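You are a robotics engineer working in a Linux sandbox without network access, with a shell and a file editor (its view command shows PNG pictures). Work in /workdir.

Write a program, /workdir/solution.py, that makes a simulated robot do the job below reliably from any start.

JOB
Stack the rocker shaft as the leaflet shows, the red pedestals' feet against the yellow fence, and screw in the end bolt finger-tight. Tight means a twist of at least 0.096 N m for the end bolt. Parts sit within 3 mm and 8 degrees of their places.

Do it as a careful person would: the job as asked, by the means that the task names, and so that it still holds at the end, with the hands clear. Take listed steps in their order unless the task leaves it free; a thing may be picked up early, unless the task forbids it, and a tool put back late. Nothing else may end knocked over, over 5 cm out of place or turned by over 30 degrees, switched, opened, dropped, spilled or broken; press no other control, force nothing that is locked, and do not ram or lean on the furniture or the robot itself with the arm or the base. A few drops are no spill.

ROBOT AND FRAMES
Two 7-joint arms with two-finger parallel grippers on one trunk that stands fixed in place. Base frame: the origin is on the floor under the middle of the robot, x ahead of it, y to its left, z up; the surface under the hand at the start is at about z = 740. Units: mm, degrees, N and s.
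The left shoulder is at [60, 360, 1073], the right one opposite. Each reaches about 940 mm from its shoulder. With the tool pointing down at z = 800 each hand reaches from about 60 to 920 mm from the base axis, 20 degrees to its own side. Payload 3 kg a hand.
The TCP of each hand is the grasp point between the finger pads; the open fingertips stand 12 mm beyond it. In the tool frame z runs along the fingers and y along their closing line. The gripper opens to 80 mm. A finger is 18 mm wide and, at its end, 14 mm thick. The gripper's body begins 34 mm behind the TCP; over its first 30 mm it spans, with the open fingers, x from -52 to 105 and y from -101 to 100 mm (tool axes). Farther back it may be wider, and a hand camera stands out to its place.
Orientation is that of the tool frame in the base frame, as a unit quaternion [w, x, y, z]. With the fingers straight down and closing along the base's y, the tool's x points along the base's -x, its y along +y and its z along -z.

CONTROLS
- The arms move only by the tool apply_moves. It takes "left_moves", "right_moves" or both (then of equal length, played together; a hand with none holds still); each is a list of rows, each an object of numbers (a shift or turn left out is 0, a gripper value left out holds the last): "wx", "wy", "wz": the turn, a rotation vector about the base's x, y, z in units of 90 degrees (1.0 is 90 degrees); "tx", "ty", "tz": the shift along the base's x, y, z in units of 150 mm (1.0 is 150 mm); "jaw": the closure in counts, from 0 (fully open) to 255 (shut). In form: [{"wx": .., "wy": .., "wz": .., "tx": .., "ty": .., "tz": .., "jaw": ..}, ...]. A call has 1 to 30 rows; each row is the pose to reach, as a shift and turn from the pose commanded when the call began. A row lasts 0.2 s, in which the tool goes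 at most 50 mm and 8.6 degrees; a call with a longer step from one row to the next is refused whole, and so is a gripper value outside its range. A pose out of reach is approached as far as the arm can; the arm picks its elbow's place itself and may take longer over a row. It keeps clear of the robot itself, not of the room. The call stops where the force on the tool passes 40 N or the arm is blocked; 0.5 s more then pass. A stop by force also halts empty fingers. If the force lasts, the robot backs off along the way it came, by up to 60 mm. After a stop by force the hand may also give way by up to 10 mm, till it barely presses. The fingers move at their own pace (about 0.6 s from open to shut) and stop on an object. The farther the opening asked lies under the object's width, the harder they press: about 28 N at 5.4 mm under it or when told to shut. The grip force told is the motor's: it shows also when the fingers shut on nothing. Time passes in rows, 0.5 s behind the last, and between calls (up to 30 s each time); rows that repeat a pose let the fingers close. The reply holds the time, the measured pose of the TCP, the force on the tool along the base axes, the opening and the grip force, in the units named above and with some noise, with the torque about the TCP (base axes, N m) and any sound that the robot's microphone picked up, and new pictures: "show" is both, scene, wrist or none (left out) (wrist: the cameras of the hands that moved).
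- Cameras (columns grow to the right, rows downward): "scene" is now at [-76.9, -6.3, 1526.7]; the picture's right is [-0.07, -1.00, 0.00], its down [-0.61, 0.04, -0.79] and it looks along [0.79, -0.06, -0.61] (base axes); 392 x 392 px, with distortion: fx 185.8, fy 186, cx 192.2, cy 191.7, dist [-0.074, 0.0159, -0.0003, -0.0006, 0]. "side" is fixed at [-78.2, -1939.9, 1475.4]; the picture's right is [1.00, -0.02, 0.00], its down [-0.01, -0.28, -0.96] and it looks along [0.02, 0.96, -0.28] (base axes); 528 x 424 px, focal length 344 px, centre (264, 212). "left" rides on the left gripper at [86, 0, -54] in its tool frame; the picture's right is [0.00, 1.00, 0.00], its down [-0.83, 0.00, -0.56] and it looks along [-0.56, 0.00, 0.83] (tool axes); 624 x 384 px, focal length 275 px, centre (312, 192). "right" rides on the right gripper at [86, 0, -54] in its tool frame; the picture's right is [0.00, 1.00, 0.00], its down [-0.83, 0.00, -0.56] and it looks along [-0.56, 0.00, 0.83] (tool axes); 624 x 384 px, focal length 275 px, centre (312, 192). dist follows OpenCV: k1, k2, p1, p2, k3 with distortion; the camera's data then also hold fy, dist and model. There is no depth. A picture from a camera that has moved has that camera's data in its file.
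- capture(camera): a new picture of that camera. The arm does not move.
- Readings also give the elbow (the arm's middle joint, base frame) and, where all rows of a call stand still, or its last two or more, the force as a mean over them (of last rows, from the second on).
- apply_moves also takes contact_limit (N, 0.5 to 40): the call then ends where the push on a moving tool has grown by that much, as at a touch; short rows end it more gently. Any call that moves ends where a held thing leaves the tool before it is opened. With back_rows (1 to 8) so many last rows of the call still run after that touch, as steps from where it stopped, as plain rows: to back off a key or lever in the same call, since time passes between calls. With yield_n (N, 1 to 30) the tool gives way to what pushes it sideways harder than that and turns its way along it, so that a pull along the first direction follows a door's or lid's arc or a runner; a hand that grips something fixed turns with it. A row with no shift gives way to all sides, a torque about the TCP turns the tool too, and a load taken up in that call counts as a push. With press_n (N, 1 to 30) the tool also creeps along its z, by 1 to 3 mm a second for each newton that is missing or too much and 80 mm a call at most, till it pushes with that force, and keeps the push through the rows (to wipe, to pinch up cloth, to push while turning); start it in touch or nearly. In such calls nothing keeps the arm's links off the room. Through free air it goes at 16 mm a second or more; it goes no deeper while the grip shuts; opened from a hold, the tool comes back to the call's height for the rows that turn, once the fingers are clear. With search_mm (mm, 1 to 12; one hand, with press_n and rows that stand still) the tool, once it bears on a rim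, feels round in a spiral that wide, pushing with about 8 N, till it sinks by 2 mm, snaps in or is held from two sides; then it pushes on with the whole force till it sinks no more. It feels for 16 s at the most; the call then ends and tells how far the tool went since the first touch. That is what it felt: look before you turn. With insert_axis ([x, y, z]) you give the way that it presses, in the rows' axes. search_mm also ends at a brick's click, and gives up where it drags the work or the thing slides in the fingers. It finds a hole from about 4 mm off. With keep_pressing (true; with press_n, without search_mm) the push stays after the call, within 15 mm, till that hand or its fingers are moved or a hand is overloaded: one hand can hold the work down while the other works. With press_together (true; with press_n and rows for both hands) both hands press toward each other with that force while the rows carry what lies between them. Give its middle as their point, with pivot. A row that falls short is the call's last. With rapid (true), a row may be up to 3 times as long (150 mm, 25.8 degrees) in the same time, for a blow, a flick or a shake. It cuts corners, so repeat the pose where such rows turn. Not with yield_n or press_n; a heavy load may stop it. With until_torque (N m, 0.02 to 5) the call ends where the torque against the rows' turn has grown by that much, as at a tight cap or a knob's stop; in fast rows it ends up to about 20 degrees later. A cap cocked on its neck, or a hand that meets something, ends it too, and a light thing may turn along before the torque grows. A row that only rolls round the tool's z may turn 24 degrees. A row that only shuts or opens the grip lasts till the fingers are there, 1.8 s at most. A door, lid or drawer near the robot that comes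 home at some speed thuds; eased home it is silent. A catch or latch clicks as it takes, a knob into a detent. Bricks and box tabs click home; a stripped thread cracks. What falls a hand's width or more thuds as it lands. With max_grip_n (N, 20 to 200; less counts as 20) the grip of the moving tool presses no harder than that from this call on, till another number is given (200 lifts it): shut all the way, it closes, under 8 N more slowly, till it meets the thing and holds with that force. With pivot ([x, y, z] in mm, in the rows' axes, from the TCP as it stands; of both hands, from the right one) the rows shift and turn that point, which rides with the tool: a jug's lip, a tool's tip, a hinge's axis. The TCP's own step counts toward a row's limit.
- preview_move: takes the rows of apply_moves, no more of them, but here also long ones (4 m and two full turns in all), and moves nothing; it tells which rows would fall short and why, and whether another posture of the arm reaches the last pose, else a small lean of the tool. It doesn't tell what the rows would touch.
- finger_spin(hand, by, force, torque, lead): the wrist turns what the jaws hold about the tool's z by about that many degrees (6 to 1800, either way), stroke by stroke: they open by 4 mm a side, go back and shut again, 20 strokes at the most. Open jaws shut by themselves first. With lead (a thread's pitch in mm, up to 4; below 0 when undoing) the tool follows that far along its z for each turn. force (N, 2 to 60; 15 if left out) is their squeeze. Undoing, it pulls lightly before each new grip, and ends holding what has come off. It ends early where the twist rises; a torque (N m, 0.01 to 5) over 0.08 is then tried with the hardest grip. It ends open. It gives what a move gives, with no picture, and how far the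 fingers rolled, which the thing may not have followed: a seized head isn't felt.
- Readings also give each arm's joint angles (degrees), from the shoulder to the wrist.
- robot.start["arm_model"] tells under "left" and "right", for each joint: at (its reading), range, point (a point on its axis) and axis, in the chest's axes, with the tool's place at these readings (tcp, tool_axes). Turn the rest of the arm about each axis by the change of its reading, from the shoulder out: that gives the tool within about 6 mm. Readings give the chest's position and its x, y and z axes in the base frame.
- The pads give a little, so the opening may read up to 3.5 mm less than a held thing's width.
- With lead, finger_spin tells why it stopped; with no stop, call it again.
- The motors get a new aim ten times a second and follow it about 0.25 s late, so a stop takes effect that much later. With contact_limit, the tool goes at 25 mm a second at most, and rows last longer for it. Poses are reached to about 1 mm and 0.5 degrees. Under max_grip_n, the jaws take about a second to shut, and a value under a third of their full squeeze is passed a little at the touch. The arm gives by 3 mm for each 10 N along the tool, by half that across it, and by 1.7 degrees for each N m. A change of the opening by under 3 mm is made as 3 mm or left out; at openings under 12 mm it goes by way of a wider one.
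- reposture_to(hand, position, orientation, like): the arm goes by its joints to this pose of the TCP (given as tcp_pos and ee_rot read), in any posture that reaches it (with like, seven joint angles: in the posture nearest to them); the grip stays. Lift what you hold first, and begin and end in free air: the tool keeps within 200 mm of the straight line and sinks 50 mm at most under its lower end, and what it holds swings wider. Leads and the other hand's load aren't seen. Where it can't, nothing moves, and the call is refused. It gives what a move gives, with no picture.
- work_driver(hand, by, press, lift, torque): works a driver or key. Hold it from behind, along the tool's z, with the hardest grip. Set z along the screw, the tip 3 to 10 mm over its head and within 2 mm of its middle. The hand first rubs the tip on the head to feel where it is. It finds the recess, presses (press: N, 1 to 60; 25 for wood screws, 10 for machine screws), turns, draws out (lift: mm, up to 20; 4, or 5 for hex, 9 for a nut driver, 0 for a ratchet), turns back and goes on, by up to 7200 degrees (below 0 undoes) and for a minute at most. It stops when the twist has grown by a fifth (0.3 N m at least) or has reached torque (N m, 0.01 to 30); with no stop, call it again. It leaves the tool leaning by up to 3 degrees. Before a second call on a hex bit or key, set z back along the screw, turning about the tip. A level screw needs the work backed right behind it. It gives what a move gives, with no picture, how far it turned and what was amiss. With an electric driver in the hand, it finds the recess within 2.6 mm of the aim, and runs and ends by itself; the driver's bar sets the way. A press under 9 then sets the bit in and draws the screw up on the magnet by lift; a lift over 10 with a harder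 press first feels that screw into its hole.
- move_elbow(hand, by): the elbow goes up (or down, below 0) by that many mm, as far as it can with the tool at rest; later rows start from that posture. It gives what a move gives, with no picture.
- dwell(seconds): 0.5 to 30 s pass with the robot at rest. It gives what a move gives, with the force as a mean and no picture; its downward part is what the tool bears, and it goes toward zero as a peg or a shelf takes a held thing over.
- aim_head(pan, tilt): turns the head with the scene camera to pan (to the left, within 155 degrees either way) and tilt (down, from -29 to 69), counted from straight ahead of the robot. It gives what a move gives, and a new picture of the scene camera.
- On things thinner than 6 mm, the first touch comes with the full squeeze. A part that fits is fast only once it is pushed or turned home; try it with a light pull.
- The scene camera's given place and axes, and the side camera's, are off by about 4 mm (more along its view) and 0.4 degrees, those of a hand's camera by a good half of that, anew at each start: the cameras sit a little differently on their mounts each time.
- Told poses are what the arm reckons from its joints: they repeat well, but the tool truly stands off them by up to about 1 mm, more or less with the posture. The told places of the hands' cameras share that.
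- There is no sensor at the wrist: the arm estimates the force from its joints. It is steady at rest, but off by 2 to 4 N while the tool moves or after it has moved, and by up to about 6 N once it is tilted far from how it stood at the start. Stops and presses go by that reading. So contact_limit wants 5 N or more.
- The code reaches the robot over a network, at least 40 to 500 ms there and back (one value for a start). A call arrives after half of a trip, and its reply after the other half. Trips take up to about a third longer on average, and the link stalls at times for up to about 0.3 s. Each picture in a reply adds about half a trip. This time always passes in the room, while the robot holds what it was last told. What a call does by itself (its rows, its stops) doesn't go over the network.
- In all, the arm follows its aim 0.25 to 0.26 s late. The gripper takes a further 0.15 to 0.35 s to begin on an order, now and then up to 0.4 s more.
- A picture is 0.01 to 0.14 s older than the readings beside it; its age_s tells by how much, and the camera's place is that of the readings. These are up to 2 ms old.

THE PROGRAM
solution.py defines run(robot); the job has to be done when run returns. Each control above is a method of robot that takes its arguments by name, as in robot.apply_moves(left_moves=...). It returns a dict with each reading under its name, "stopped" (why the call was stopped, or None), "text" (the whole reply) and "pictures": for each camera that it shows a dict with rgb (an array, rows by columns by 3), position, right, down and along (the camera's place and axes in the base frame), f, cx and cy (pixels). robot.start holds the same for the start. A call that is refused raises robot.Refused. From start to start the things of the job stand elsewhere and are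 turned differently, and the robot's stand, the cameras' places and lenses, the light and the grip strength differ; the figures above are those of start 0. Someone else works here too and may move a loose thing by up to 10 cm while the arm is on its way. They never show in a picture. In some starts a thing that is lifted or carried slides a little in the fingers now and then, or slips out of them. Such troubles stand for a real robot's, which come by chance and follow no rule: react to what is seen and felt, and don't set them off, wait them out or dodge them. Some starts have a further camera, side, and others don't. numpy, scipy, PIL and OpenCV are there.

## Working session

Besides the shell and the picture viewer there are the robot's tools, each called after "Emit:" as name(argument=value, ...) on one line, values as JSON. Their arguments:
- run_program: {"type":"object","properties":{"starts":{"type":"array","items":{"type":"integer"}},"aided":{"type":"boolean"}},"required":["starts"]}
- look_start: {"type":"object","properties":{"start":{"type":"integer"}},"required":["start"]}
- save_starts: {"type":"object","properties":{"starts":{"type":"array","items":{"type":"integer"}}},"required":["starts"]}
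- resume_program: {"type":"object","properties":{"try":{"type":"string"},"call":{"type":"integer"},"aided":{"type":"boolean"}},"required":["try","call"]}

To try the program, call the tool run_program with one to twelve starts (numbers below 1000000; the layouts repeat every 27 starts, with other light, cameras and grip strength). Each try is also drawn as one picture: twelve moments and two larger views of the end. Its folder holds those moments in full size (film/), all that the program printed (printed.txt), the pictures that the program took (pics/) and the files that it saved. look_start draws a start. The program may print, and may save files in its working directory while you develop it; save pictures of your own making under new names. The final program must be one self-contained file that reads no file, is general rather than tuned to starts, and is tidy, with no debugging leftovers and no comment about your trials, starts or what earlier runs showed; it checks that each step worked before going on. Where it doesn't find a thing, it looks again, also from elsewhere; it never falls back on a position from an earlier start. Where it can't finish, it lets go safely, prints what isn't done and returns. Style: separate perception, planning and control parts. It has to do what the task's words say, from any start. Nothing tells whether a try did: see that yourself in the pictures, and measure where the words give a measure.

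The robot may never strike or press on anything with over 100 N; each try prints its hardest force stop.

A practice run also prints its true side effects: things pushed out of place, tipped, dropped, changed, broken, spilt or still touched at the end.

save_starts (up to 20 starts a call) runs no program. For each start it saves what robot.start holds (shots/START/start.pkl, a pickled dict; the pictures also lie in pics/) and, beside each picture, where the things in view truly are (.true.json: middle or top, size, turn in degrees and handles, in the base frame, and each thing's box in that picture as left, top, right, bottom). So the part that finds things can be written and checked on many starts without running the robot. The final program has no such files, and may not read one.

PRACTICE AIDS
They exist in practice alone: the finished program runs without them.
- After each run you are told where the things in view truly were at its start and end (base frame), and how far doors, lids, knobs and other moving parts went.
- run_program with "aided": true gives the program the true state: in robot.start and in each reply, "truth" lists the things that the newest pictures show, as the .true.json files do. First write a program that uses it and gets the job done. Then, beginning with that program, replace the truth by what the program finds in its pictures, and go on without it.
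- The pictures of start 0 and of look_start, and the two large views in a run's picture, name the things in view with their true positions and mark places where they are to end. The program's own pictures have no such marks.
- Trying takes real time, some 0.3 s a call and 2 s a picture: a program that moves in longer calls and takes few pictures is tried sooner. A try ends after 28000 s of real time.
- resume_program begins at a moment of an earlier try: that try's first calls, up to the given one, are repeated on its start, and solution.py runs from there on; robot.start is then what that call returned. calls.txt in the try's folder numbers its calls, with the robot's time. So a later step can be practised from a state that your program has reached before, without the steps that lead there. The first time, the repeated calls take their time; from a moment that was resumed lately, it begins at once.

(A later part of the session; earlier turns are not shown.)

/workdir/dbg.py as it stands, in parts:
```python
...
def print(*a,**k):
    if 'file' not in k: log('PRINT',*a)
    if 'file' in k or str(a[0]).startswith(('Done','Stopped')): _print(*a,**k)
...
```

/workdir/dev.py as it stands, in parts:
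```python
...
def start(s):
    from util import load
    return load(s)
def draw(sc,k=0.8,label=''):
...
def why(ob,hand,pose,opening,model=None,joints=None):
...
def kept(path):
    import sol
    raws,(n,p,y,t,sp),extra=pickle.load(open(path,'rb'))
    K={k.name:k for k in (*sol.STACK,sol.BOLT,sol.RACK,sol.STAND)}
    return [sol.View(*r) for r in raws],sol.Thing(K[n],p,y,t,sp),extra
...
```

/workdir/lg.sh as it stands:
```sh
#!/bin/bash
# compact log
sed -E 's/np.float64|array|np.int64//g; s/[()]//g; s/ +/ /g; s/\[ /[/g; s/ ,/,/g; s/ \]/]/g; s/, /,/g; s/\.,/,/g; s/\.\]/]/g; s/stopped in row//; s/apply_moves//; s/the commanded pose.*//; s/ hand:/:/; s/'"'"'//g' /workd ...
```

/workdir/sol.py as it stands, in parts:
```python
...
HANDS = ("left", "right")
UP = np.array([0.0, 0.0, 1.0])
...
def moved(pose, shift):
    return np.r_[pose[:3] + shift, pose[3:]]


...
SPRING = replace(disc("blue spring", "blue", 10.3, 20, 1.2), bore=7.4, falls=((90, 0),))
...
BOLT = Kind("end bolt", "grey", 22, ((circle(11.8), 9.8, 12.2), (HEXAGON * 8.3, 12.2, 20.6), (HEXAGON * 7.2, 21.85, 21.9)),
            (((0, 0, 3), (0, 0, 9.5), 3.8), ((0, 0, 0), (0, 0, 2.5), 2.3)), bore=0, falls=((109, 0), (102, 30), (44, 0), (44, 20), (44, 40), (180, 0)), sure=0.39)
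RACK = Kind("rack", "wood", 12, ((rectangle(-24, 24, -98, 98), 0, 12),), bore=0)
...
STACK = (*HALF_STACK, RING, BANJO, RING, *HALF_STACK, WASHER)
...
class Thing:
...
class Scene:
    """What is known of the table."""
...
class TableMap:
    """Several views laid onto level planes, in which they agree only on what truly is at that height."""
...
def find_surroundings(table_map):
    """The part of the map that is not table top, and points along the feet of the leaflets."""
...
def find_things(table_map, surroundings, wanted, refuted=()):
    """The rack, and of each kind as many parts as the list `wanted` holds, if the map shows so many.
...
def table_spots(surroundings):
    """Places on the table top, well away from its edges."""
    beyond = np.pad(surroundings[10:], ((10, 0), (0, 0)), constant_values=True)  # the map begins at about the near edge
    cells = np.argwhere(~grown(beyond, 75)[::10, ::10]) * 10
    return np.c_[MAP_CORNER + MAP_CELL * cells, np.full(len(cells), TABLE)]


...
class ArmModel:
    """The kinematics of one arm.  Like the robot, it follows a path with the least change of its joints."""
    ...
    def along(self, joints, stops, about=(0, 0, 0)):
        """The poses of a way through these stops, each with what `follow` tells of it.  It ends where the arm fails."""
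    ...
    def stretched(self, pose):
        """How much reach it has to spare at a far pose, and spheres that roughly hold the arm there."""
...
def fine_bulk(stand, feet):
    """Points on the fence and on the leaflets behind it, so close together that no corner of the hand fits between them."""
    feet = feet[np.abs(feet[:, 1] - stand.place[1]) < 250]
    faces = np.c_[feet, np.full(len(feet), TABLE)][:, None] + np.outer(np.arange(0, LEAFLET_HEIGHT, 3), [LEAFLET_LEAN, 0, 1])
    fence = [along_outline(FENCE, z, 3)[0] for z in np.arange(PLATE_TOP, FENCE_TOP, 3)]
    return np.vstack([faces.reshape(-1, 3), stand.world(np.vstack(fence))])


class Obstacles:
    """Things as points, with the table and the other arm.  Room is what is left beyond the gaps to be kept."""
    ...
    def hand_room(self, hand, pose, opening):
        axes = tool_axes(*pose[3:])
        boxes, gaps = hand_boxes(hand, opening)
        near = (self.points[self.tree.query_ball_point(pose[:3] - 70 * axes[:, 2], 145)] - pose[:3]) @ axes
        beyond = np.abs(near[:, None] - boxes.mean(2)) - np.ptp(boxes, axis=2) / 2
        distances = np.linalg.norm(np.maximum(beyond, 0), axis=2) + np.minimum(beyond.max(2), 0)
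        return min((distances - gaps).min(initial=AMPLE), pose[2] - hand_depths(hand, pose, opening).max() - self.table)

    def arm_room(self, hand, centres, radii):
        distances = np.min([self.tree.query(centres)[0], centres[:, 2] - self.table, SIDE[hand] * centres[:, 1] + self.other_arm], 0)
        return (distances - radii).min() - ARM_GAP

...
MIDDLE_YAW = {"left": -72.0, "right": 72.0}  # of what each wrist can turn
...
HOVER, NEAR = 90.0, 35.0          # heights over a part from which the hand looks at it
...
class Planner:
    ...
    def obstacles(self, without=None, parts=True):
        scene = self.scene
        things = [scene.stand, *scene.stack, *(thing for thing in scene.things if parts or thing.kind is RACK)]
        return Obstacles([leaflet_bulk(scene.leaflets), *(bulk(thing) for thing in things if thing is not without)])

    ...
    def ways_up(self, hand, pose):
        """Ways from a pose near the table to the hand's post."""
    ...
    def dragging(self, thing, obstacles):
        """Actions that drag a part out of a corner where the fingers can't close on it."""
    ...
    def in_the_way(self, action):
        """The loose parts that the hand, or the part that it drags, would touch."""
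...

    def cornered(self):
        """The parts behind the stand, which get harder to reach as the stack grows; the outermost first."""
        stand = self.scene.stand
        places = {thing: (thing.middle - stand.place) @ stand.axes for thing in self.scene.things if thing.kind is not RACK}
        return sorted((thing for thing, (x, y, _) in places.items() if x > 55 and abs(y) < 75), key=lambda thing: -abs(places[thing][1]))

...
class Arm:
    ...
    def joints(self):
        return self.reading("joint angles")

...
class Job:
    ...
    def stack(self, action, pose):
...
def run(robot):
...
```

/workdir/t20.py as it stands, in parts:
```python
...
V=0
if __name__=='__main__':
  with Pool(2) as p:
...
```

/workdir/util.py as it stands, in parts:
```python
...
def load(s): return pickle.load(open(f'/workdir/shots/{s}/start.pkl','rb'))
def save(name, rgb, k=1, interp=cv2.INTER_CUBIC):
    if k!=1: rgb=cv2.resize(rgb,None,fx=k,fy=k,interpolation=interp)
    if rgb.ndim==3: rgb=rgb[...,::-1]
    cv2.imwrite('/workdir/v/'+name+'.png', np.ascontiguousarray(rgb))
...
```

```bash
cd /workdir; ./lg.sh 032_start51 | cut -c1-210 | head -60; echo; ./lg.sh 032_start48 | cut -c1-210 | head -70
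```

```text
[15 55] SURVEY#1 True 20 [760. -49.8 740] -0.2 {left: [760,-49.7,1021.8],right: [760.1,-50,1022.5]} [end bolt,[698.5,-373,740],0.0]
[15 55] ACTION 0 black rocker stack,left,black rocker,[833,236.3,755.1,-172.5,-15,0],room 30,open 80,None 34s
[22 102] table#2 black rocker 1 s0.61 [831.3,240.1,740],8,0.0 moved [1.3 -0.9 -0] err [49,172.7,-0],-22.5,0
[23 106] table#3 black rocker 2 s0.65 [831.4,240.2,740],8,0.0 moved [0.1 0. -0] err [49.1,172.7,-0],-22.6,0
[28 120] hand#4 s0.40 black rocker [0.1,-0.1,0.1],0.1,-0.2 w 68.0 true tilt 0
[38 146] shaft#5 black rocker s0.48 [0.6,0.2,-0.5],1.7 true [22.3,117.1,-33.8],31.0,0
[38 146] shaft#6 black rocker s0.48 [0.6,0.2,-0.5],1.7 true [22.3,117.1,-33.8],31.0,0
[43 155] ACTION 1 red pedestal stack,right,red pedestal,[744,-201.8,755.7,12,-15,0],room 26,open 51,None 1s
[50 175] table#7 red pedestal 1 s0.84 [759.5,-199.6,740],-168,0.0 moved [-0. -1.1 0] err [0.1,-0.3,0],-0.3,0
[51 178] table#8 red pedestal 2 s0.84 [759.5,-199.3,740],-168,0.0 moved [0. 0.2 0] err [0.2,-0.1,0],0.2,0
[57 195] hand#9 s0.42 red pedestal [-0.6,0.1,-0.6],-0.2,0.9 w 37.6 true tilt 19
[67 221] shaft#10 red pedestal s0.56 [-1.3,0.3,1.1],-1.5 true [-0.6,0.1,-1.5],-1.0,2
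[67 221] shaft#11 black rocker s0.34 [0.9,0.1,0],1.6 true [1.1,-0.2,0.2],1.0,0
[72 230] ACTION 2 silver rocker stack,left,silver rocker,[581.6,46.1,755.1,-73.5,-15,0],room 30,open 80,None 2s
[79 251] table#12 silver rocker 1 s0.58 [579.2,42.3,740],106,0.0 moved [1.7 -0.2 0] err [0.6,-0.4,0],-0.4,0
[80 255] table#13 silver rocker 2 s0.58 [579.3,42.3,740],106,0.0 moved [0.1 0. 0] err [0.7,-0.4,0],-0.3,0
[85 269] hand#14 s0.29 silver rocker [0,0,-0],-0.2,-0.6 w 68.0 true tilt 19
[95 295] shaft#15 silver rocker s0.49 [-0.3,-0.3,1.1],2.4 true [0,-0.2,0.2],2.0,0
[95 295] shaft#16 black rocker s0.37 [0.7,0,0],1.6 true [1.1,-0.2,0.2],1.0,0
[95 295] shaft#17 silver rocker s0.49 [-0.3,-0.3,1.1],2.4 true [0,-0.2,0.2],2.0,0
[100 306] ACTION 3 blue spring stack,right,blue spring,[554,-90,755,120,0,0],room 30,open 34,None 1s
[107 325] table#18 blue spring 1 s0.58 [553.3,-90.3,740],1,0.0 moved [-0.7 -0.3 0] err [0.3,-0.3,0],-176.4,0
[108 329] table#19 blue spring 2 s0.58 [553.5,-90.4,740],0,0.0 moved [0.2 -0.1 -0] err [0.5,-0.4,-0],-177.4,0
[113 342] hand#20 s0.33 blue spring [-0,0.1,0.1],-0.0,0.6 w 20.1 true tilt 34
[123 368] shaft#21 blue spring s0.50 [-0.1,0.5,-1.3],6.1 true [-0.1,1,-0.5],-124.0,0
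[123 368] shaft#22 silver rocker s0.44 [0.1,-0.6,0.7],2.5 true [0,-0.2,0.2],2.0,0
[128 377] ACTION 4 silver rocker stack,left,silver rocker,[702.2,163.4,755.1,-181.5,-15,0],room 30,open 80,None 1s
[135 395] table#23 silver rocker 1 s0.60 [701.2,167.8,740],-2,0.0 moved [1.2 -0.7 -0] err [-0.2,-0.1,-0],0.5,0
[136 399] table#24 silver rocker 2 s0.59 [701.6,167.6,740],-2,0.0 moved [0.4 -0.2 -0] err [0.2,-0.3,-0],0.5,0
[141 412] hand#25 s0.32 silver rocker [0,-0,-0.1],0.2,-0.4 w 68.0 true tilt 20
[151 437] shaft#26 silver rocker s0.47 [-0.3,0.1,0.5],1.8 true [0.1,-0.2,0.2],1.0,0
[151 437] shaft#27 silver rocker s0.43 [-0.3,0.1,0.7],2.3 true [0,-0.2,0.2],2.0,0
[151 437] shaft#28 silver rocker s0.47 [-0.3,0.1,0.5],1.8 true [0.1,-0.2,0.2],1.0,0
[156 446] ACTION 5 red pedestal stack,right,red pedestal,[838.2,-173.3,755.7,-94.5,-15,0],room 29,open 51,None 0s
[164 472] table#29 red pedestal 1 s0.83 [838.3,-188.6,740],86,0.0 moved [1.3 0.4 0] err [1.1,-0.1,0],0.7,0
[165 476] table#30 red pedestal 2 s0.84 [837.9,-188.4,740],85,0.0 moved [-0.4 0.2 0] err [0.7,0,0],0.2,0
[172 499] hand#31 s0.42 red pedestal [-0.7,-0,-0.6],0.0,0.7 w 37.6 true tilt 19
[182 523] shaft#32 red pedestal s0.62 [0.4,0.1,-0.7],-0.4 true [-0.6,0.1,-0.5],-1.0,0
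[182 523] shaft#33 silver rocker s0.37 [-0.6,-0.1,1.7],1.8 true [0.1,-0.2,0.2],1.0,0
[187 532] ACTION 6 black rocker stack,left,black rocker,[632.6,191.1,755.1,-93,-15,0],room 30,open 80,None 1s
[194 550] table#34 black rocker 1 s0.59 [627.7,188.9,740],86,0.0 moved [0.2 -0.1 -0] err [-0.4,-0.6,-0],-0.6,0
[195 554] table#35 black rocker 2 s0.60 [627.9,189.1,740],87,0.0 moved [0.2 0.2 -0] err [-0.2,-0.4,-0],-0.5,0
[200 568] hand#36 s0.38 black rocker [0,-0.1,-0],-0.1,-0.6 w 68.0 true tilt 19
[210 592] shaft#37 black rocker s0.51 [0.5,0,-0.9],2.3 true [0,-0.2,0.2],2.0,0
[210 592] shaft#38 silver rocker s0.33 [-0.5,0.1,0.4],1.7 true [0.1,-0.2,0.2],1.0,0
[210 592] shaft#39 black rocker s0.51 [0.5,0,-0.9],2.3 true [0,-0.2,0.2],2.0,0
[215 601] ACTION 7 copper ring stack,right,copper ring,[654.5,-173,772,120,0,0],room 30,open 36,None 1s
[222 619] table#40 copper ring 1 s0.77 [655.2,-175.1,764],-2,0.0 moved [0.7 -2.1 -0] err [0.2,-0.1,-0],-6.5,0
[223 623] table#41 copper ring 2 s0.79 [655,-175,764],-1,0.0 moved [-0.2 0.1 0] err [-0,0,0],-5.4,0
[228 636] hand#42 s0.43 copper ring [0.2,0,-0.1],1.4,-1.0 w 22.0 true tilt 34
[238 659] shaft#43 copper ring s0.49 [-1.4,0,1.8],-0.0 true [-0.1,-0,-0.5],56.0,0
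[238 659] shaft#44 black rocker s0.45 [0.2,0.1,0.1],2.0 true [0,-0.2,0.2],2.0,0
[243 668] ACTION 8 brass banjo stack,right,brass banjo,[628,-70.5,753.5,-60,0,0],room 16,open 40,None 1s
[246 679] table#45 brass banjo 1 s0.77 [628.4,-70.7,740],118,0.0 moved [0.4 -0.2 -0] err [-0.1,-0.4,-0],-0.0,0
[247 683] table#46 brass banjo 2 s0.76 [628.4,-70.7,740],118,0.0 moved [0. 0. -0] err [-0.1,-0.4,-0],0.0,0
[253 702] hand#47 s0.40 brass banjo [0.1,0.2,-0],0.3,0.6 w 25.8 true tilt 34
[263 724] shaft#48 brass banjo s0.50 [-0.3,0.1,0.5],8.1 true [0.4,0.1,-0.5],9.0,0
[263 724] shaft#49 black rocker s0.35 [-0.1,0.2,0.7],1.9 true [0,-0.2,0.2],2.0,0
[263 724] shaft#50 brass banjo s0.50 [-0.3,0.1,0.5],8.1 true [0.4,0.1,-0.5],9.0,0
[274 748] shaft#51 black rocker s0.36 [0.6,-0.3,-0.1],1.6 true [0,-0.2,0.2],2.0,0

[15 50] SURVEY#1 True 21 [709.7 -100.1 740] 0.1 {left: [709.9,-100.1,1021.7],right: [709.6,-100.2,1021.6]} [end bolt,[580.5,-290.5,754],0.0]
[15 50] ACTION 0 black rocker carry,right,red pedestal,[770.5,-251.4,755.5,87,0,0],room 26,open 56,[450,-225,740],0.0 90s
[21 91] table#2 red pedestal 1 s0.86 [763.2,-251.4,740],-3,0.0 moved [1.2 -0.4 0] err [-0.3,0.2,0],-0.0,0
[22 95] table#3 red pedestal 2 s0.86 [763.2,-251.5,740],-3,0.0 moved [0.1 -0.1 0] err [-0.3,0.1,0],-0.1,0
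[32 115] table#4 red pedestal 1 s0.85 [450.5,-224.4,740],0,0.0 moved [0.5 0.6 0] err [-0,-0.4,0],0.1,0
[37 124] ACTION 0 black rocker drag,right,silver rocker,[834.4,-105.4,781,-67.9,-38,17.6],room 18,open 80,[791.5,-256.5,740],0.0 18s
[43 157] table#5 silver rocker 1 s0.69 [792.4,-106.5,740],168,0.0 moved [0.9 0. 0] err [0.6,-0.1,0],0.2,0
[44 161] table#6 silver rocker 2 s0.61 [792.5,-106.4,740],168,0.0 moved [0.1 0.1 0] err [0.7,0,0],0.2,0
[46 166] stop  5 [835.1 -105.2 782] [0.8 1.2 -0.1] 79.7  17 right: the force on the tool changed by as much as was asked; the commanded
[50 177] table#7 silver rocker 1 s0.55 [792.1,-254.1,740],168,0.0 moved [-0.3 2.3 0] err [1.3,0.4,0],0.2,0
[53 190] ACTION 0 black rocker stack,right,black rocker,[607.8,131.2,753.5,-3,0,0],room 30,open 80,None 12s
[55 210] table#8 black rocker 1 s0.69 [612.7,126.6,740],177,0.0 moved [1.2 0.6 -0] err [1.2,-0.5,-0],0.0,0
[56 214] table#9 black rocker 2 s0.64 [612.5,126.7,740],177,0.0 moved [-0.2 0.1 -0] err [0.9,-0.4,-0],0.2,0
[62 230] hand#10 s0.18 black rocker [-0.5,-0.1,-0.3],-0.3,0.9 w 67.9 true tilt 34
[72 255] shaft#11 black rocker s0.48 [1,-0.2,-0.4],3.2 true [0.4,0.3,0.4],3.0,0
[72 255] shaft#12 black rocker s0.48 [1,-0.2,-0.4],3.2 true [0.4,0.3,0.4],3.0,0
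[77 263] ACTION 1 red pedestal stack,right,red pedestal,[468.5,-224.3,758,180.1,0,0],room 30,open 51,None 1s
[82 271] table#13 red pedestal 1 s0.86 [449.7,-224.4,740],0,0.0 moved [-0.8 -0. 0] err [-0.8,-0.4,0],-0.2,0
[83 274] table#14 red pedestal 2 s0.86 [450.1,-224.6,740],0,0.0 moved [0.5 -0.2 -0] err [-0.4,-0.6,-0],-0.2,0
[88 286] hand#15 s0.62 red pedestal [-0.3,0,-0.2],0.1,0.1 w 37.4 true tilt 34
[98 309] shaft#16 red pedestal s0.60 [0.2,0.2,0.9],-2.3 true [-0.1,0.5,-0.6],-2.0,2
[98 309] shaft#17 black rocker s0.37 [1.3,-0,-0.2],3.3 true [0.4,0.3,0.4],3.0,0
[103 318] ACTION 2 silver rocker stack,left,silver rocker,[529.6,-65.8,755.1,-91.5,-15,0],room 30,open 80,None 1s
[110 334] table#18 silver rocker 1 s0.57 [525.5,-67.7,740],88,0.0 moved [1. 0.3 0] err [0.4,-0.1,0],0.1,0
[111 337] table#19 silver rocker 2 s0.57 [525.4,-67.7,740],88,0.0 moved [-0.1 0.1 0] err [0.3,-0,0],0.2,0
[116 350] hand#20 s0.34 silver rocker [0.1,-0,-0],-0.1,-0.9 w 67.9 true tilt 19
[126 374] shaft#21 silver rocker s0.48 [-0.8,-0.1,1.1],3.4 true [0.1,0.2,0.3],3.0,0
[126 374] shaft#22 black rocker s0.35 [0.6,0.2,-0.2],3.1 true [0.4,0.3,0.4],3.0,0
[126 374] shaft#23 silver rocker s0.48 [-0.8,-0.1,1.1],3.4 true [0.1,0.2,0.3],3.0,0
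[131 381] ACTION 3 blue spring stack,right,blue spring,[838.8,-298.3,755.1,195,-15,0],room 30,open 34,None 2s
[138 399] table#24 blue spring 1 s0.69 [840.7,-298,740],0,0.0 moved [0.7 -0. -0] err [-0.3,-0,-0],-174.5,0
[139 403] table#25 blue spring 2 s0.65 [840.8,-297.9,740],-1,0.0 moved [0.2 0.1 -0] err [-0.2,0.1,-0],-175.1,0
[144 414] hand#26 s0.27 blue spring [-0,0,-0],0.4,1.3 w 20.2 true tilt 19
[154 436] shaft#27 blue spring s0.54 [-1.6,-0,0.6],8.7 true [0.4,0.2,0.4],170.0,0
[154 436] shaft#28 silver rocker s0.42 [1.1,-0.6,-1],3.3 true [0.1,0.2,0.3],3.0,0
[159 444] ACTION 4 silver rocker stack,left,silver rocker,[684.2,115.9,755.1,-181.5,-15,0],room 30,open 80,None 1s
[166 458] table#29 silver rocker 1 s0.61 [681.2,121.2,740],-1,0.0 moved [-0.8 0.2 0] err [-1,-0.8,0],-0.6,0
[167 461] table#30 silver rocker 2 s0.59 [681.5,121.1,740],-1,0.0 moved [0.3 -0.1 -0] err [-0.7,-0.9,-0],-0.8,0
[172 473] hand#31 s0.35 silver rocker [-0,0,-0.2],0.1,0.4 w 67.9 true tilt 19
[182 495] shaft#32 silver rocker s0.44 [-1,-0.1,1.5],3.1 true [0.1,0.2,0.3],3.0,0
[182 495] shaft#33 silver rocker s0.44 [-0.5,-0.4,1.2],3.1 true [0.1,0.2,0.3],3.0,0
[182 495] shaft#34 silver rocker s0.44 [-1,-0.1,1.5],3.1 true [0.1,0.2,0.3],3.0,0
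[187 503] ACTION 5 red pedestal stack,right,red pedestal,[709.4,-347.8,758,156,0,0],room 30,open 51,None 0s
[194 517] table#35 red pedestal 1 s0.86 [693.6,-341.1,740],-23,0.0 moved [0.6 -0.6 0] err [-0.5,-0.4,0],0.2,0
[195 521] table#36 red pedestal 2 s0.85 [694,-341.1,740],-23,0.0 moved [0.3 -0. -0] err [-0.2,-0.4,-0],0.3,0
[200 532] hand#37 s0.57 red pedestal [-0.2,-0,-1.7],0.2,-2.9 w 37.3 true tilt 37
[210 555] shaft#38 red pedestal s0.63 [0.8,0,0],-1.2 true [-0.1,0.4,0.4],-1.0,1
[210 555] shaft#39 silver rocker s0.36 [-0.2,-0,1.1],2.8 true [0.1,0.2,0.3],3.0,0
[215 564] ACTION 6 black rocker stack,right,black rocker,[776.3,35.1,755.1,207,-15,0],room 5,open 80,None 1s
[220 582] table#40 black rocker 1 s0.64 [772.9,39,740],28,0.0 moved [0.9 0.5 -0] err [-0.7,-0.5,-0],0.1,0
[221 585] table#41 black rocker 2 s0.63 [773.1,39.1,740],28,0.0 moved [0.2 0.1 -0] err [-0.5,-0.4,-0],0.3,0
[227 600] hand#42 s0.44 black rocker [-0.4,0,-0.4],-0.3,0.4 w 67.9 true tilt 19
[237 621] shaft#43 black rocker s0.51 [1.4,0,-0.8],2.2 true [0.5,0.3,0.4],2.0,0
[237 621] shaft#44 silver rocker s0.37 [0.3,0,0.4],2.6 true [0.1,0.2,0.3],3.0,0
[237 621] shaft#45 black rocker s0.51 [1.4,0,-0.8],2.2 true [0.5,0.3,0.4],2.0,0
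[242 630] ACTION 7 copper ring stack,right,copper ring,[521.5,-145.5,772,120,0,0],room 30,open 36,None 1s
[247 639] table#46 copper ring 1 s0.82 [521.5,-146.6,764],-6,0.0 moved [0. -1.1 -0] err [0.5,-0.6,-0],-40.0,0
[248 643] table#47 copper ring 2 s0.82 [521.5,-146.8,764],0,0.0 moved [0. -0.1 -0] err [0.5,-0.8,-0],-34.1,0
[253 654] hand#48 s0.50 copper ring [0.1,-0,-0],-0.1,-0.4 w 21.8 true tilt 34
[263 674] shaft#49 copper ring s0.51 [-0.6,-0.1,2.3],-0.0 true [0.4,0.2,0.4],100.0,0
[263 674] shaft#50 black rocker s0.45 [1,-0,-0.5],2.1 true [0.5,0.3,0.4],2.0,0
[268 682] ACTION 8 brass banjo stack,right,brass banjo,[789,-486.5,753.5,-6,0,0],room 30,open 40,None 0s
[273 694] table#51 brass banjo 1 s0.78 [792,-487,740],174,0.0 moved [3. -0.5 -0] err [0.4,-0.8,-0],-0.4,0
[274 697] table#52 brass banjo 2 s0.76 [791.7,-487,740],174,0.0 moved [-0.3 0. -0] err [0.2,-0.8,-0],0.1,0
[280 713] hand#53 s0.43 brass banjo [0.2,0,-0],0.4,0.1 w 25.7 true tilt 34
[290 734] shaft#54 brass banjo s0.48 [-0.3,-0.1,1.7],0.6 true [0.9,0.3,0.4],1.0,0
[290 734] shaft#55 black rocker s0.35 [1.8,-0.2,-1.9],2.3 true [0.5,0.3,0.4],2.0,0
[290 734] shaft#56 brass banjo s0.48 [-0.3,-0.1,1.7],0.6 true [0.9,0.3,0.4],1.0,0
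[295 742] ACTION 9 copper ring stack,right,copper ring,[546.5,-189.3,772,120,0,0],room 30,open 36,None 1s
[300 752] table#57 copper ring 1 s0.81 [546,-189.6,764],-6,0.0 moved [-0.5 -0.3 -0] err [0,-0.6,-0],-31.4,0
```

```bash
cd /workdir; for s in 51 48; do ./lg.sh 032_start$s | grep -E "PRINT|ACTION|SURVEY|stop|MISS" | sed -n '/ACTION 13/,$p' | cut -c1-190 | head -24; echo; done; ls shots | tr '\n' ' '; cat > rp.py <<'EOF'
# replay a kept survey -> planner
from dev import *
from sol import *
import sol,time,sys
cv2.setNumThreads(1)
def replay(run,k=1,layout=None):
    V,st,n=kept(f'/workdir/runs/{run}/{k:03d}_survey.pkl'); s=int(run.split('start')[1])
    sc=Scene(st,{h:st.place+[0,0,282] for h in HANDS},[])
    for kind in STACK[:n]: sc.stack.append(Thing(kind,np.r_[st.place[:2],sc.seat],st.yaw))
    f=f'/workdir/v/rp_{run}_{k}.pkl'; K={k.name:k for k in (*STACK,BOLT,RACK)}
    if not os.path.exists(f):
        M=TableMap(V,st,sum(t.kind.height for t in sc.stack)); sur,lf=find_surroundings(M)
        T=find_things(M,sur,[*STACK[n:],BOLT]); pickle.dump((lf,table_spots(sur),[(t.kind.name,t.place,t.yaw,t.tilt,t.spin) for t in T]),open(f,'wb'))
    sc.leaflets,sc.spots,T=pickle.load(open(f,'rb')); sc.things=[Thing(K[a],*b) for a,*b in T]
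    s0=start(s%27); return Planner({h:ArmModel(s0,h) for h in HANDS},sc),V
def diag(P,t):
    sc=P.scene; print('cornered',t.kind.name,t.place,(t.place-sc.stand.place).round())
    fixed=P.obstacles(t,parts=False); t0=time.time()
    A=list(islice(P.dragging(t,fixed),4)); print('time',time.time()-t0)
    fine=Obstacles([fixed.points,fine_bulk(sc.stand,sc.leaflets)])
    for room,h,hold in sorted(list(P.pressings.values())[-1],key=lambda e:-e[0])[:5]:
        pose=hold.pose(t,MIDDLE_YAW[h]); m=P.models[h]
        print(round(room,1),h,pose,round(hold.opening),'reach',round(m.stretched(pose)[0],1),why(fine,h,pose,hold.opening))
        least=min(room-2.5,0); hover=moved(pose,HOVER*UP)
        for way in list(P.ways_up(h,hover))[:10] if not A else ():
            w=way[::-1]+[pose]; msg='ok'; j=P.joints[h]
            for x,r in m.along(j,w):
                if r is None or min(fine.arm_room(h,*r[1]),fine.hand_room(h,x,hold.opening))<least: msg=f'{x.round()} '+why(fine,h,x,hold.opening,m,j); break
                j=r[0]
            print('      ',msg[:170])
    for a in A: print('  act',a.hand,a.pose,round(a.room,1),a.target.place-t.place,[(b.kind.name,b.place.round()) for b in P.in_the_way(a)])
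if __name__=='__main__':
    P,V=replay(sys.argv[1],int(sys.argv[2])); sc=P.scene; save('lay_'+sys.argv[1],draw(sc,1.0))
    L=sc.leaflets; print(L[np.abs(L[:,1]-sc.stand.place[1])<220][::3].round().astype(int).tolist())
    for t in P.cornered():
        if t.kind is SPRING: diag(P,t)
EOF
export OMP_NUM_THREADS=1; python3 rp.py 032_start51 1 > o1.txt 2>&1 & python3 rp.py 032_start48 1 > o2.txt 2>&1; wait; cat o1.txt o2.txt
```

```text
[398 1041] ACTION 13 blue spring None 67s
[398 1041] PRINT blue spring: no way to get at it
[415 1116] SURVEY#78 True 7 [760. -49.8 740] -0.2 {left: [760,-49.7,1021.8],right: [760.1,-50,1022.5]} [end bolt,[698.5,-374,740],0.0]
[415 1116] ACTION 13 blue spring None 54s
[415 1116] PRINT blue spring: no way to get at it
[435 1194] SURVEY#79 True 7 [760. -49.8 740] -0.2 {left: [760,-49.7,1021.8],right: [760.1,-50,1022.5]} [end bolt,[698.5,-374,740],0.0]
[435 1194] ACTION 13 blue spring None 53s
[435 1194] PRINT blue spring: no way to get at it
[455 1275] SURVEY#80 True 7 [760. -49.8 740] -0.2 {left: [760,-49.7,1021.8],right: [760.1,-50,1022.5]} [end bolt,[698.5,-373,740],0.0]
[455 1275] ACTION 13 blue spring None 57s
[455 1275] PRINT blue spring: no way to get at it
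[472 1351] SURVEY#81 True 7 [760. -49.8 740] -0.2 {left: [760,-49.7,1021.8],right: [760.1,-50,1022.5]} [end bolt,[698.5,-373,740],0.0]
[472 1351] ACTION 13 blue spring None 61s
[472 1351] PRINT blue spring: no way to get at it
[492 1431] SURVEY#82 True 7 [760. -49.8 740] -0.2 {left: [760,-49.7,1021.8],right: [760.1,-50,1022.5]} [end bolt,[699,-372.5,740],0.0]
[492 1431] ACTION 13 blue spring None 61s
[492 1431] PRINT blue spring: no way to get at it
[509 1506] SURVEY#83 True 7 [760. -49.8 740] -0.2 {left: [760,-49.7,1021.8],right: [760.1,-50,1022.5]} [end bolt,[698.5,-372.5,740],0.0]
[509 1506] ACTION 13 blue spring None 58s
[509 1506] PRINT blue spring: no way to get at it
[529 1586] SURVEY#84 True 7 [760. -49.8 740] -0.2 {left: [760,-49.7,1021.8],right: [760.1,-50,1022.5]} [end bolt,[698,-373,740],0.0]
[529 1586] ACTION 13 blue spring None 53s
[529 1586] PRINT blue spring: no way to get at it
[546 1664] SURVEY#85 True 7 [760. -49.8 740] -0.2 {left: [760,-49.7,1021.8],right: [760.1,-50,1022.5]} [end bolt,[699,-372.5,740],0.0]

[452 1090] ACTION 13 blue spring drag,right,blue spring,[888.8,-73.4,804.2,-85.1,-51.8,38.1],room 11,open 80,[774,-231.5,740],0.0 49s
[458 1137] PRINT blue spring: the blue spring isnt where it was
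[479 1191] SURVEY#86 True 8 [709.7 -100.1 740] 0.1 {left: [709.9,-100.1,1021.7],right: [709.6,-100.2,1021.6]} [end bolt,[580.5,-290.5,754],0.0]
[479 1191] ACTION 13 blue spring drag,right,blue spring,[889,-73.8,804,-85.6,-52.1,37.8],room 11,open 80,[774,-231.5,740],0.0 48s
[490 1256] stop  5 [889.5 -74.1 803.1] [0.7 1.8 -4] 79.9  19 right: the force on the tool changed by as much as was asked; the commanded
[494 1266] PRINT blue spring: the blue spring isnt where it was
[518 1324] SURVEY#90 True 8 [709.7 -100.1 740] 0.1 {left: [709.9,-100.1,1021.7],right: [709.6,-100.2,1021.6]} [end bolt,[580,-290.5,754],0.0]
[518 1324] ACTION 13 blue spring drag,right,blue spring,[891.2,-71.5,804.2,-87.7,-53.9,38.2],room 7,open 80,[776.5,-227.5,740],0.0 53s
[529 1387] stop  5 [890.5 -71.6 802.6] [2.7 1.9 -3.2] 79.9  18 right: the force on the tool changed by as much as was asked; the commanded
[539 1415] ACTION 13 blue spring stack,right,blue spring,[776.5,-227.5,755,120,0,0],room 28,open 34,None 1s
[549 1435] PRINT blue spring: the fingers didnt close on it
[572 1487] SURVEY#96 True 7 [709.7 -100.1 740] 0.1 {left: [709.9,-100.1,1021.7],right: [709.6,-100.2,1021.6]} [end bolt,[580.5,-290.5,754],0.0]
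[572 1487] ACTION 13 blue spring None 52s
[572 1487] PRINT blue spring: no way to get at it
[592 1562] SURVEY#97 True 7 [709.7 -100.1 740] 0.1 {left: [709.9,-100.1,1021.7],right: [709.6,-100.2,1021.6]} [end bolt,[580,-290.5,754],0.0]
[592 1562] ACTION 13 blue spring drag,right,blue spring,[892.6,-68.3,804,-91.2,-57,38.2],room 4,open 80,[778,-221.5,740],0.0 46s
[599 1618] PRINT blue spring: the blue spring isnt where it was
[620 1676] SURVEY#99 True 8 [709.7 -100.1 740] 0.1 {left: [709.9,-100.1,1021.7],right: [709.6,-100.2,1021.6]} [end bolt,[580.5,-290.5,754],0.0]
[620 1676] ACTION 13 blue spring None 44s
[620 1676] PRINT blue spring: no way to get at it
[640 1750] SURVEY#100 True 7 [709.7 -100.1 740] 0.1 {left: [709.9,-100.1,1021.7],right: [709.6,-100.2,1021.6]} [end bolt,[580.5,-290.5,754],0.0]
[640 1750] ACTION 13 blue spring None 46s
[640 1750] PRINT blue spring: no way to get at it
[660 1827] SURVEY#101 True 8 [709.7 -100.1 740] 0.1 {left: [709.9,-100.1,1021.7],right: [709.6,-100.2,1021.6]} [end bolt,[580.5,-290.5,754],0.0]

0 1 10 11 12 13 14 15 16 17 18 19 2 20 21 22 23 24 25 26 3 4 5 6 7 8 9 [[922, -268], [922, -255], [921, -242], [921, -228], [920, -214], [920, -201], [920, -188], [918, -174], [918, -160], [918, -147], [918, -134], [918, -120], [918, -106], [918, -93], [918, -80], [951, 38], [950, 51], [950, 64], [950, 78], [948, 92], [948, 105], [948, 118], [946, 132], [946, 146], [946, 159]]
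cornered blue spring [851.5 -55.5 740. ] [91. -6.  0.]
time 45.92586541175842
-1.3 right [855.69 -39.95 780.37   9.28  15.43  35.73] 5 reach 0.5 body:-1.3@[801. -31. 913.] cam:-1.3@[763. -56. 810.] brk:-0.8@[794. -70. 826.] table body -1.3
-1.6 right [873.72 -26.11 807.26 126.71  23.28 -43.46] 80 reach 0.2 body:-1.6@[800. -70. 781.] plug:-1.6@[801. -56. 862.]
-2.6 right [850.58 -27.38 812.7   15.65  19.24  56.44] 80 reach -0.3 body:-2.6@[801. -64. 950.] cam:-2.6@[763. -56. 834.] table body -2.6
-3.2 right [864.65 -28.15 811.33 166.81  -0.   -56.  ] 80 reach -0.6 body:0.1@[ 819. -109.  748.] plug:-3.2@[801. -68. 868.] table body 1.8
-4.2 right [856.19 -43.3  779.18 115.01  32.05 -29.47] 0 reach -1.1 body:-4.2@[800. -70. 790.] plug:-4.2@[801. -65. 850.] table body -0.1
  act right [873.72 -26.11 807.26 126.71  23.28 -43.46] -1.7 [ -25. -150.    0.] [('red pedestal', array([ 837., -188.,  740.]))]
  act right [873.72 -26.11 807.26 126.71  23.28 -43.46] -1.7 [ -25. -150.    0.] [('red pedestal', array([ 837., -188.,  740.]))]
[[902, -318], [902, -304], [902, -291], [902, -278], [902, -264], [900, -250], [900, -237], [900, -224], [900, -210], [900, -196], [900, -183], [900, -170], [900, -156], [900, -142], [900, -129], [900, -116], [904, 10], [868, 24], [868, 38], [868, 51], [868, 64], [868, 78], [868, 92], [868, 105], [868, 118]]
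cornered blue spring [854.5 -82.  740. ] [145.  18.   0.]
time 32.99103140830994
7.0 right [ 849.28 -105.79  805.76  170.21  -36.26   40.14] 80 reach 4.5 
       [ 849. -106.  896.  170.  -36.   40.]  arm0,0:-5 j[  15.   68.   26.   49.  -81.   74. -128.]
       [ 849. -106.  896.  170.  -36.   40.]  arm0,0:-5 j[  14.   68.   28.   49.  -83.   75. -128.]
       [ 849. -106.  896.  170.  -36.   40.]  arm0,0:-5 j[  14.   68.   28.   49.  -83.   75. -128.]
       [ 849. -106.  896.  170.  -36.   40.]  arm0,0:-5 j[  13.   69.   30.   49.  -85.   76. -128.]
       [ 799. -122. 1020.  170.  -36.   40.] plug:-2.6@[ 740.  -98. 1009.] arm0,8:40 j[   7.   46.   33.   73.  -78.   78. -126.]
       [ 799. -122. 1020.  170.  -36.   40.] plug:-2.6@[ 740.  -98. 1009.] arm0,8:40 j[   5.   47.   36.   73.  -81.   79. -126.]
       [ 849. -159.  970.  170.  -36.   40.]  arm0,8:-0 j[   7.   55.   28.   63.  -80.   73. -129.]
       [ 849. -159.  970.  170.  -36.   40.]  arm0,8:-0 j[   6.   56.   31.   63.  -82.   74. -129.]
       [ 716. -149. 1062.  170.  -36.   40.] F1:-1.6@[ 716. -103. 1022.] F2:0.2@[ 710.  -93. 1022.] arm0,8:76 j[  -4.   27.   40.   97.  -74.   76. -121.]
       [ 716. -149. 1062.  170.  -36.   40.] F1:-1.6@[ 716. -103. 1022.] F2:0.2@[ 710.  -93. 1022.] arm0,8:76 j[  -8.   30.   46.   97.  -77.   78. -121.]
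2.3 right [834.76 -53.19 808.6  225.18 -35.68 -45.47] 80 reach 2.1 
       [835. -53. 831. 225. -36. -45.]  UNREACH
       [ 536. -203. 1062.  219.   -5.    0.]  UNREACH
       [835. -53. 854. 225. -36. -45.]  UNREACH
       [ 536. -203. 1062.  219.   -5.    0.]  UNREACH
       [ 794.  -69. 1001.  225.  -36.  -45.] plug:-8.7@[ 751. -115. 1009.] arm0,8:39 j[ -29.   73.   73.   75.  -15.   51. -194.]
       [ 536. -203. 1062.  219.   -5.    0.]  UNREACH
       [835. -53. 831. 225. -36. -45.]  UNREACH
       [ 536. -203. 1062.  219.   -5.    0.]  UNREACH
       [ 719.  -99. 1044.  225.  -36.  -45.] f0:-8.0@[ 744. -120. 1009.] arm0,8:80 j[ -45.   62.   77.   99.   -8.   44. -194.]
       [ 536. -203. 1062.  219.   -5.    0.]  UNREACH
2.1 right [851.49 -85.33 782.23 165.94 -37.89  27.99] 13 reach 2.1 
       [851. -85. 896. 166. -38.  28.]  arm0,0:-6 j[  14.   67.   28.   49.  -77.   69. -120.]
       [851. -85. 896. 166. -38.  28.]  arm0,0:-6 j[  14.   68.   28.   49.  -77.   69. -120.]
       [794. -28. 958. 166. -38.  28.] body:-4.9@[ 741.  -80. 1009.] arm0,8:69 j[  15.   57.   33.   61.  -76.   76. -116.]
       [794. -28. 958. 166. -38.  28.] body:-4.9@[ 741.  -80. 1009.] arm0,8:69 j[  14.   57.   34.   61.  -78.   77. -115.]
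       [ 807. -101.  999.  166.  -38.   28.] plug:-13.2@[ 749.  -80. 1009.] arm0,8:35 j[   6.   48.   33.   71.  -75.   71. -118.]
       [ 807. -101.  999.  166.  -38.   28.] plug:-13.2@[ 749.  -80. 1009.] arm0,8:35 j[   5.   49.   35.   71.  -77.   72. -117.]
       [ 851. -139.  957.  166.  -38.   28.]  arm0,8:-2 j[   6.   56.   29.   63.  -76.   67. -121.]
       [ 851. -139.  957.  166.  -38.   28.]  arm0,8:-2 j[   6.   56.   30.   63.  -77.   67. -121.]
       [ 746. -122. 1024.  166.  -38.   28.] F0:-5.1@[ 751. -112. 1009.] F1:-0.7@[ 740.  -97. 1009.] plug:0.7@[ 704.  -95. 1022.] arm0,8:46 j[  -2.   34.   38.   91.  -73.   69.
       [ 746. -122. 1024.  166.  -38.   28.] F0:-5.1@[ 751. -112. 1009.] F1:-0.7@[ 740.  -97. 1009.] plug:0.7@[ 704.  -95. 1022.] arm0,8:46 j[  -5.   36.   43.   91.  -76.   72.
1.3 right [870.96 -88.59 811.62 212.42 -13.04  54.28] 80 reach 1.6  table body 1.3
       [871. -89. 925. 212. -13.  54.]  arm0,0:-1 j[  15.   67.   26.   48.  -86.   68. -160.]
       [871. -89. 925. 212. -13.  54.]  arm0,0:-1 j[  15.   68.   27.   48.  -86.   68. -160.]
       [871. -89. 902. 212. -13.  54.]  arm0,0:-11 j[  14.   70.   28.   47.  -89.   68. -158.]
       [871. -89. 902. 212. -13.  54.]  arm0,0:-11 j[  13.   71.   31.   47.  -91.   69. -158.]
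       [ 833. -101.  993.  212.  -13.   54.] plug:-3.5@[ 751.  -94. 1009.] arm0,8:20 j[   8.   51.   31.   69.  -86.   70. -155.]
       [ 833. -101.  993.  212.  -13.   54.] plug:-3.5@[ 751.  -94. 1009.] arm0,8:20 j[   7.   52.   33.   69.  -88.   71. -155.]
       [ 871. -182. 1026.  212.  -13.   54.] hdl:-3.5@[ 751. -106. 1009.] arm0,2:31 j[   2.   49.   29.   68.  -84.   64. -162.]
       [ 871. -182. 1026.  212.  -13.   54.] hdl:-3.5@[ 751. -106. 1009.] arm0,2:31 j[   2.   49.   30.   68.  -85.   65. -162.]
       [ 712. -125. 1062.  204.  -18.   41.] F0:-1.8@[ 704.  -95. 1022.] arm0,8:92 j[  -9.   25.   43.  100.  -69.   63. -147.]
       [ 738. -133. 1062.  212.  -13.   54.] F0:0.3@[ 715. -105. 1022.] F1:-6.3@[ 717. -100. 1022.] F2:-5.8@[ 704.  -95. 1022.] arm0,8:70 j[  -7.   30.   44.   97.  -84.   72. -
0.7 right [889.36 -73.92 804.14 -85.27 -51.37  37.9 ] 80 reach 1.3 body:0.7@[ 974. -111.  869.] table body 0.7
       [ 716.  -92. 1062.   96.  -40.   12.]  UNREACH
       [889. -74. 849. -85. -51.  38.]  arm0,2:-3 j[-6. 82. 47. 47. 20. 35. 45.]
       [ 706. -172. 1062.   72.  -41.   16.]  UNREACH
       [889. -74. 827. -85. -51.  38.]  arm0,2:-3 j[ 2. 81. 30. 41. 42. 40. 38.]
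       [ 703.  -99. 1062.   84.  -40.   14.]  UNREACH
       [ 831.  -94. 1041.  -85.  -51.   38.] body:-4.4@[ 740. -120. 1009.] arm0,8:74 j[-19.  48.  46.  81.  37.  32.  46.]
       [ 727. -134. 1062.   84.  -40.   14.]  UNREACH
       [889. -74. 849. -85. -51.  38.]  arm0,2:-2 j[-4. 80. 41. 47. 28. 36. 42.]
       [ 679. -107. 1062.   84.  -40.   14.]  UNREACH
       [ 772. -115. 1043.  -85.  -51.   38.] F0:-5.9@[ 740. -114. 1009.] arm0,8:83 j[-20.  34.  41.  97.  58.  34.  32.]
```

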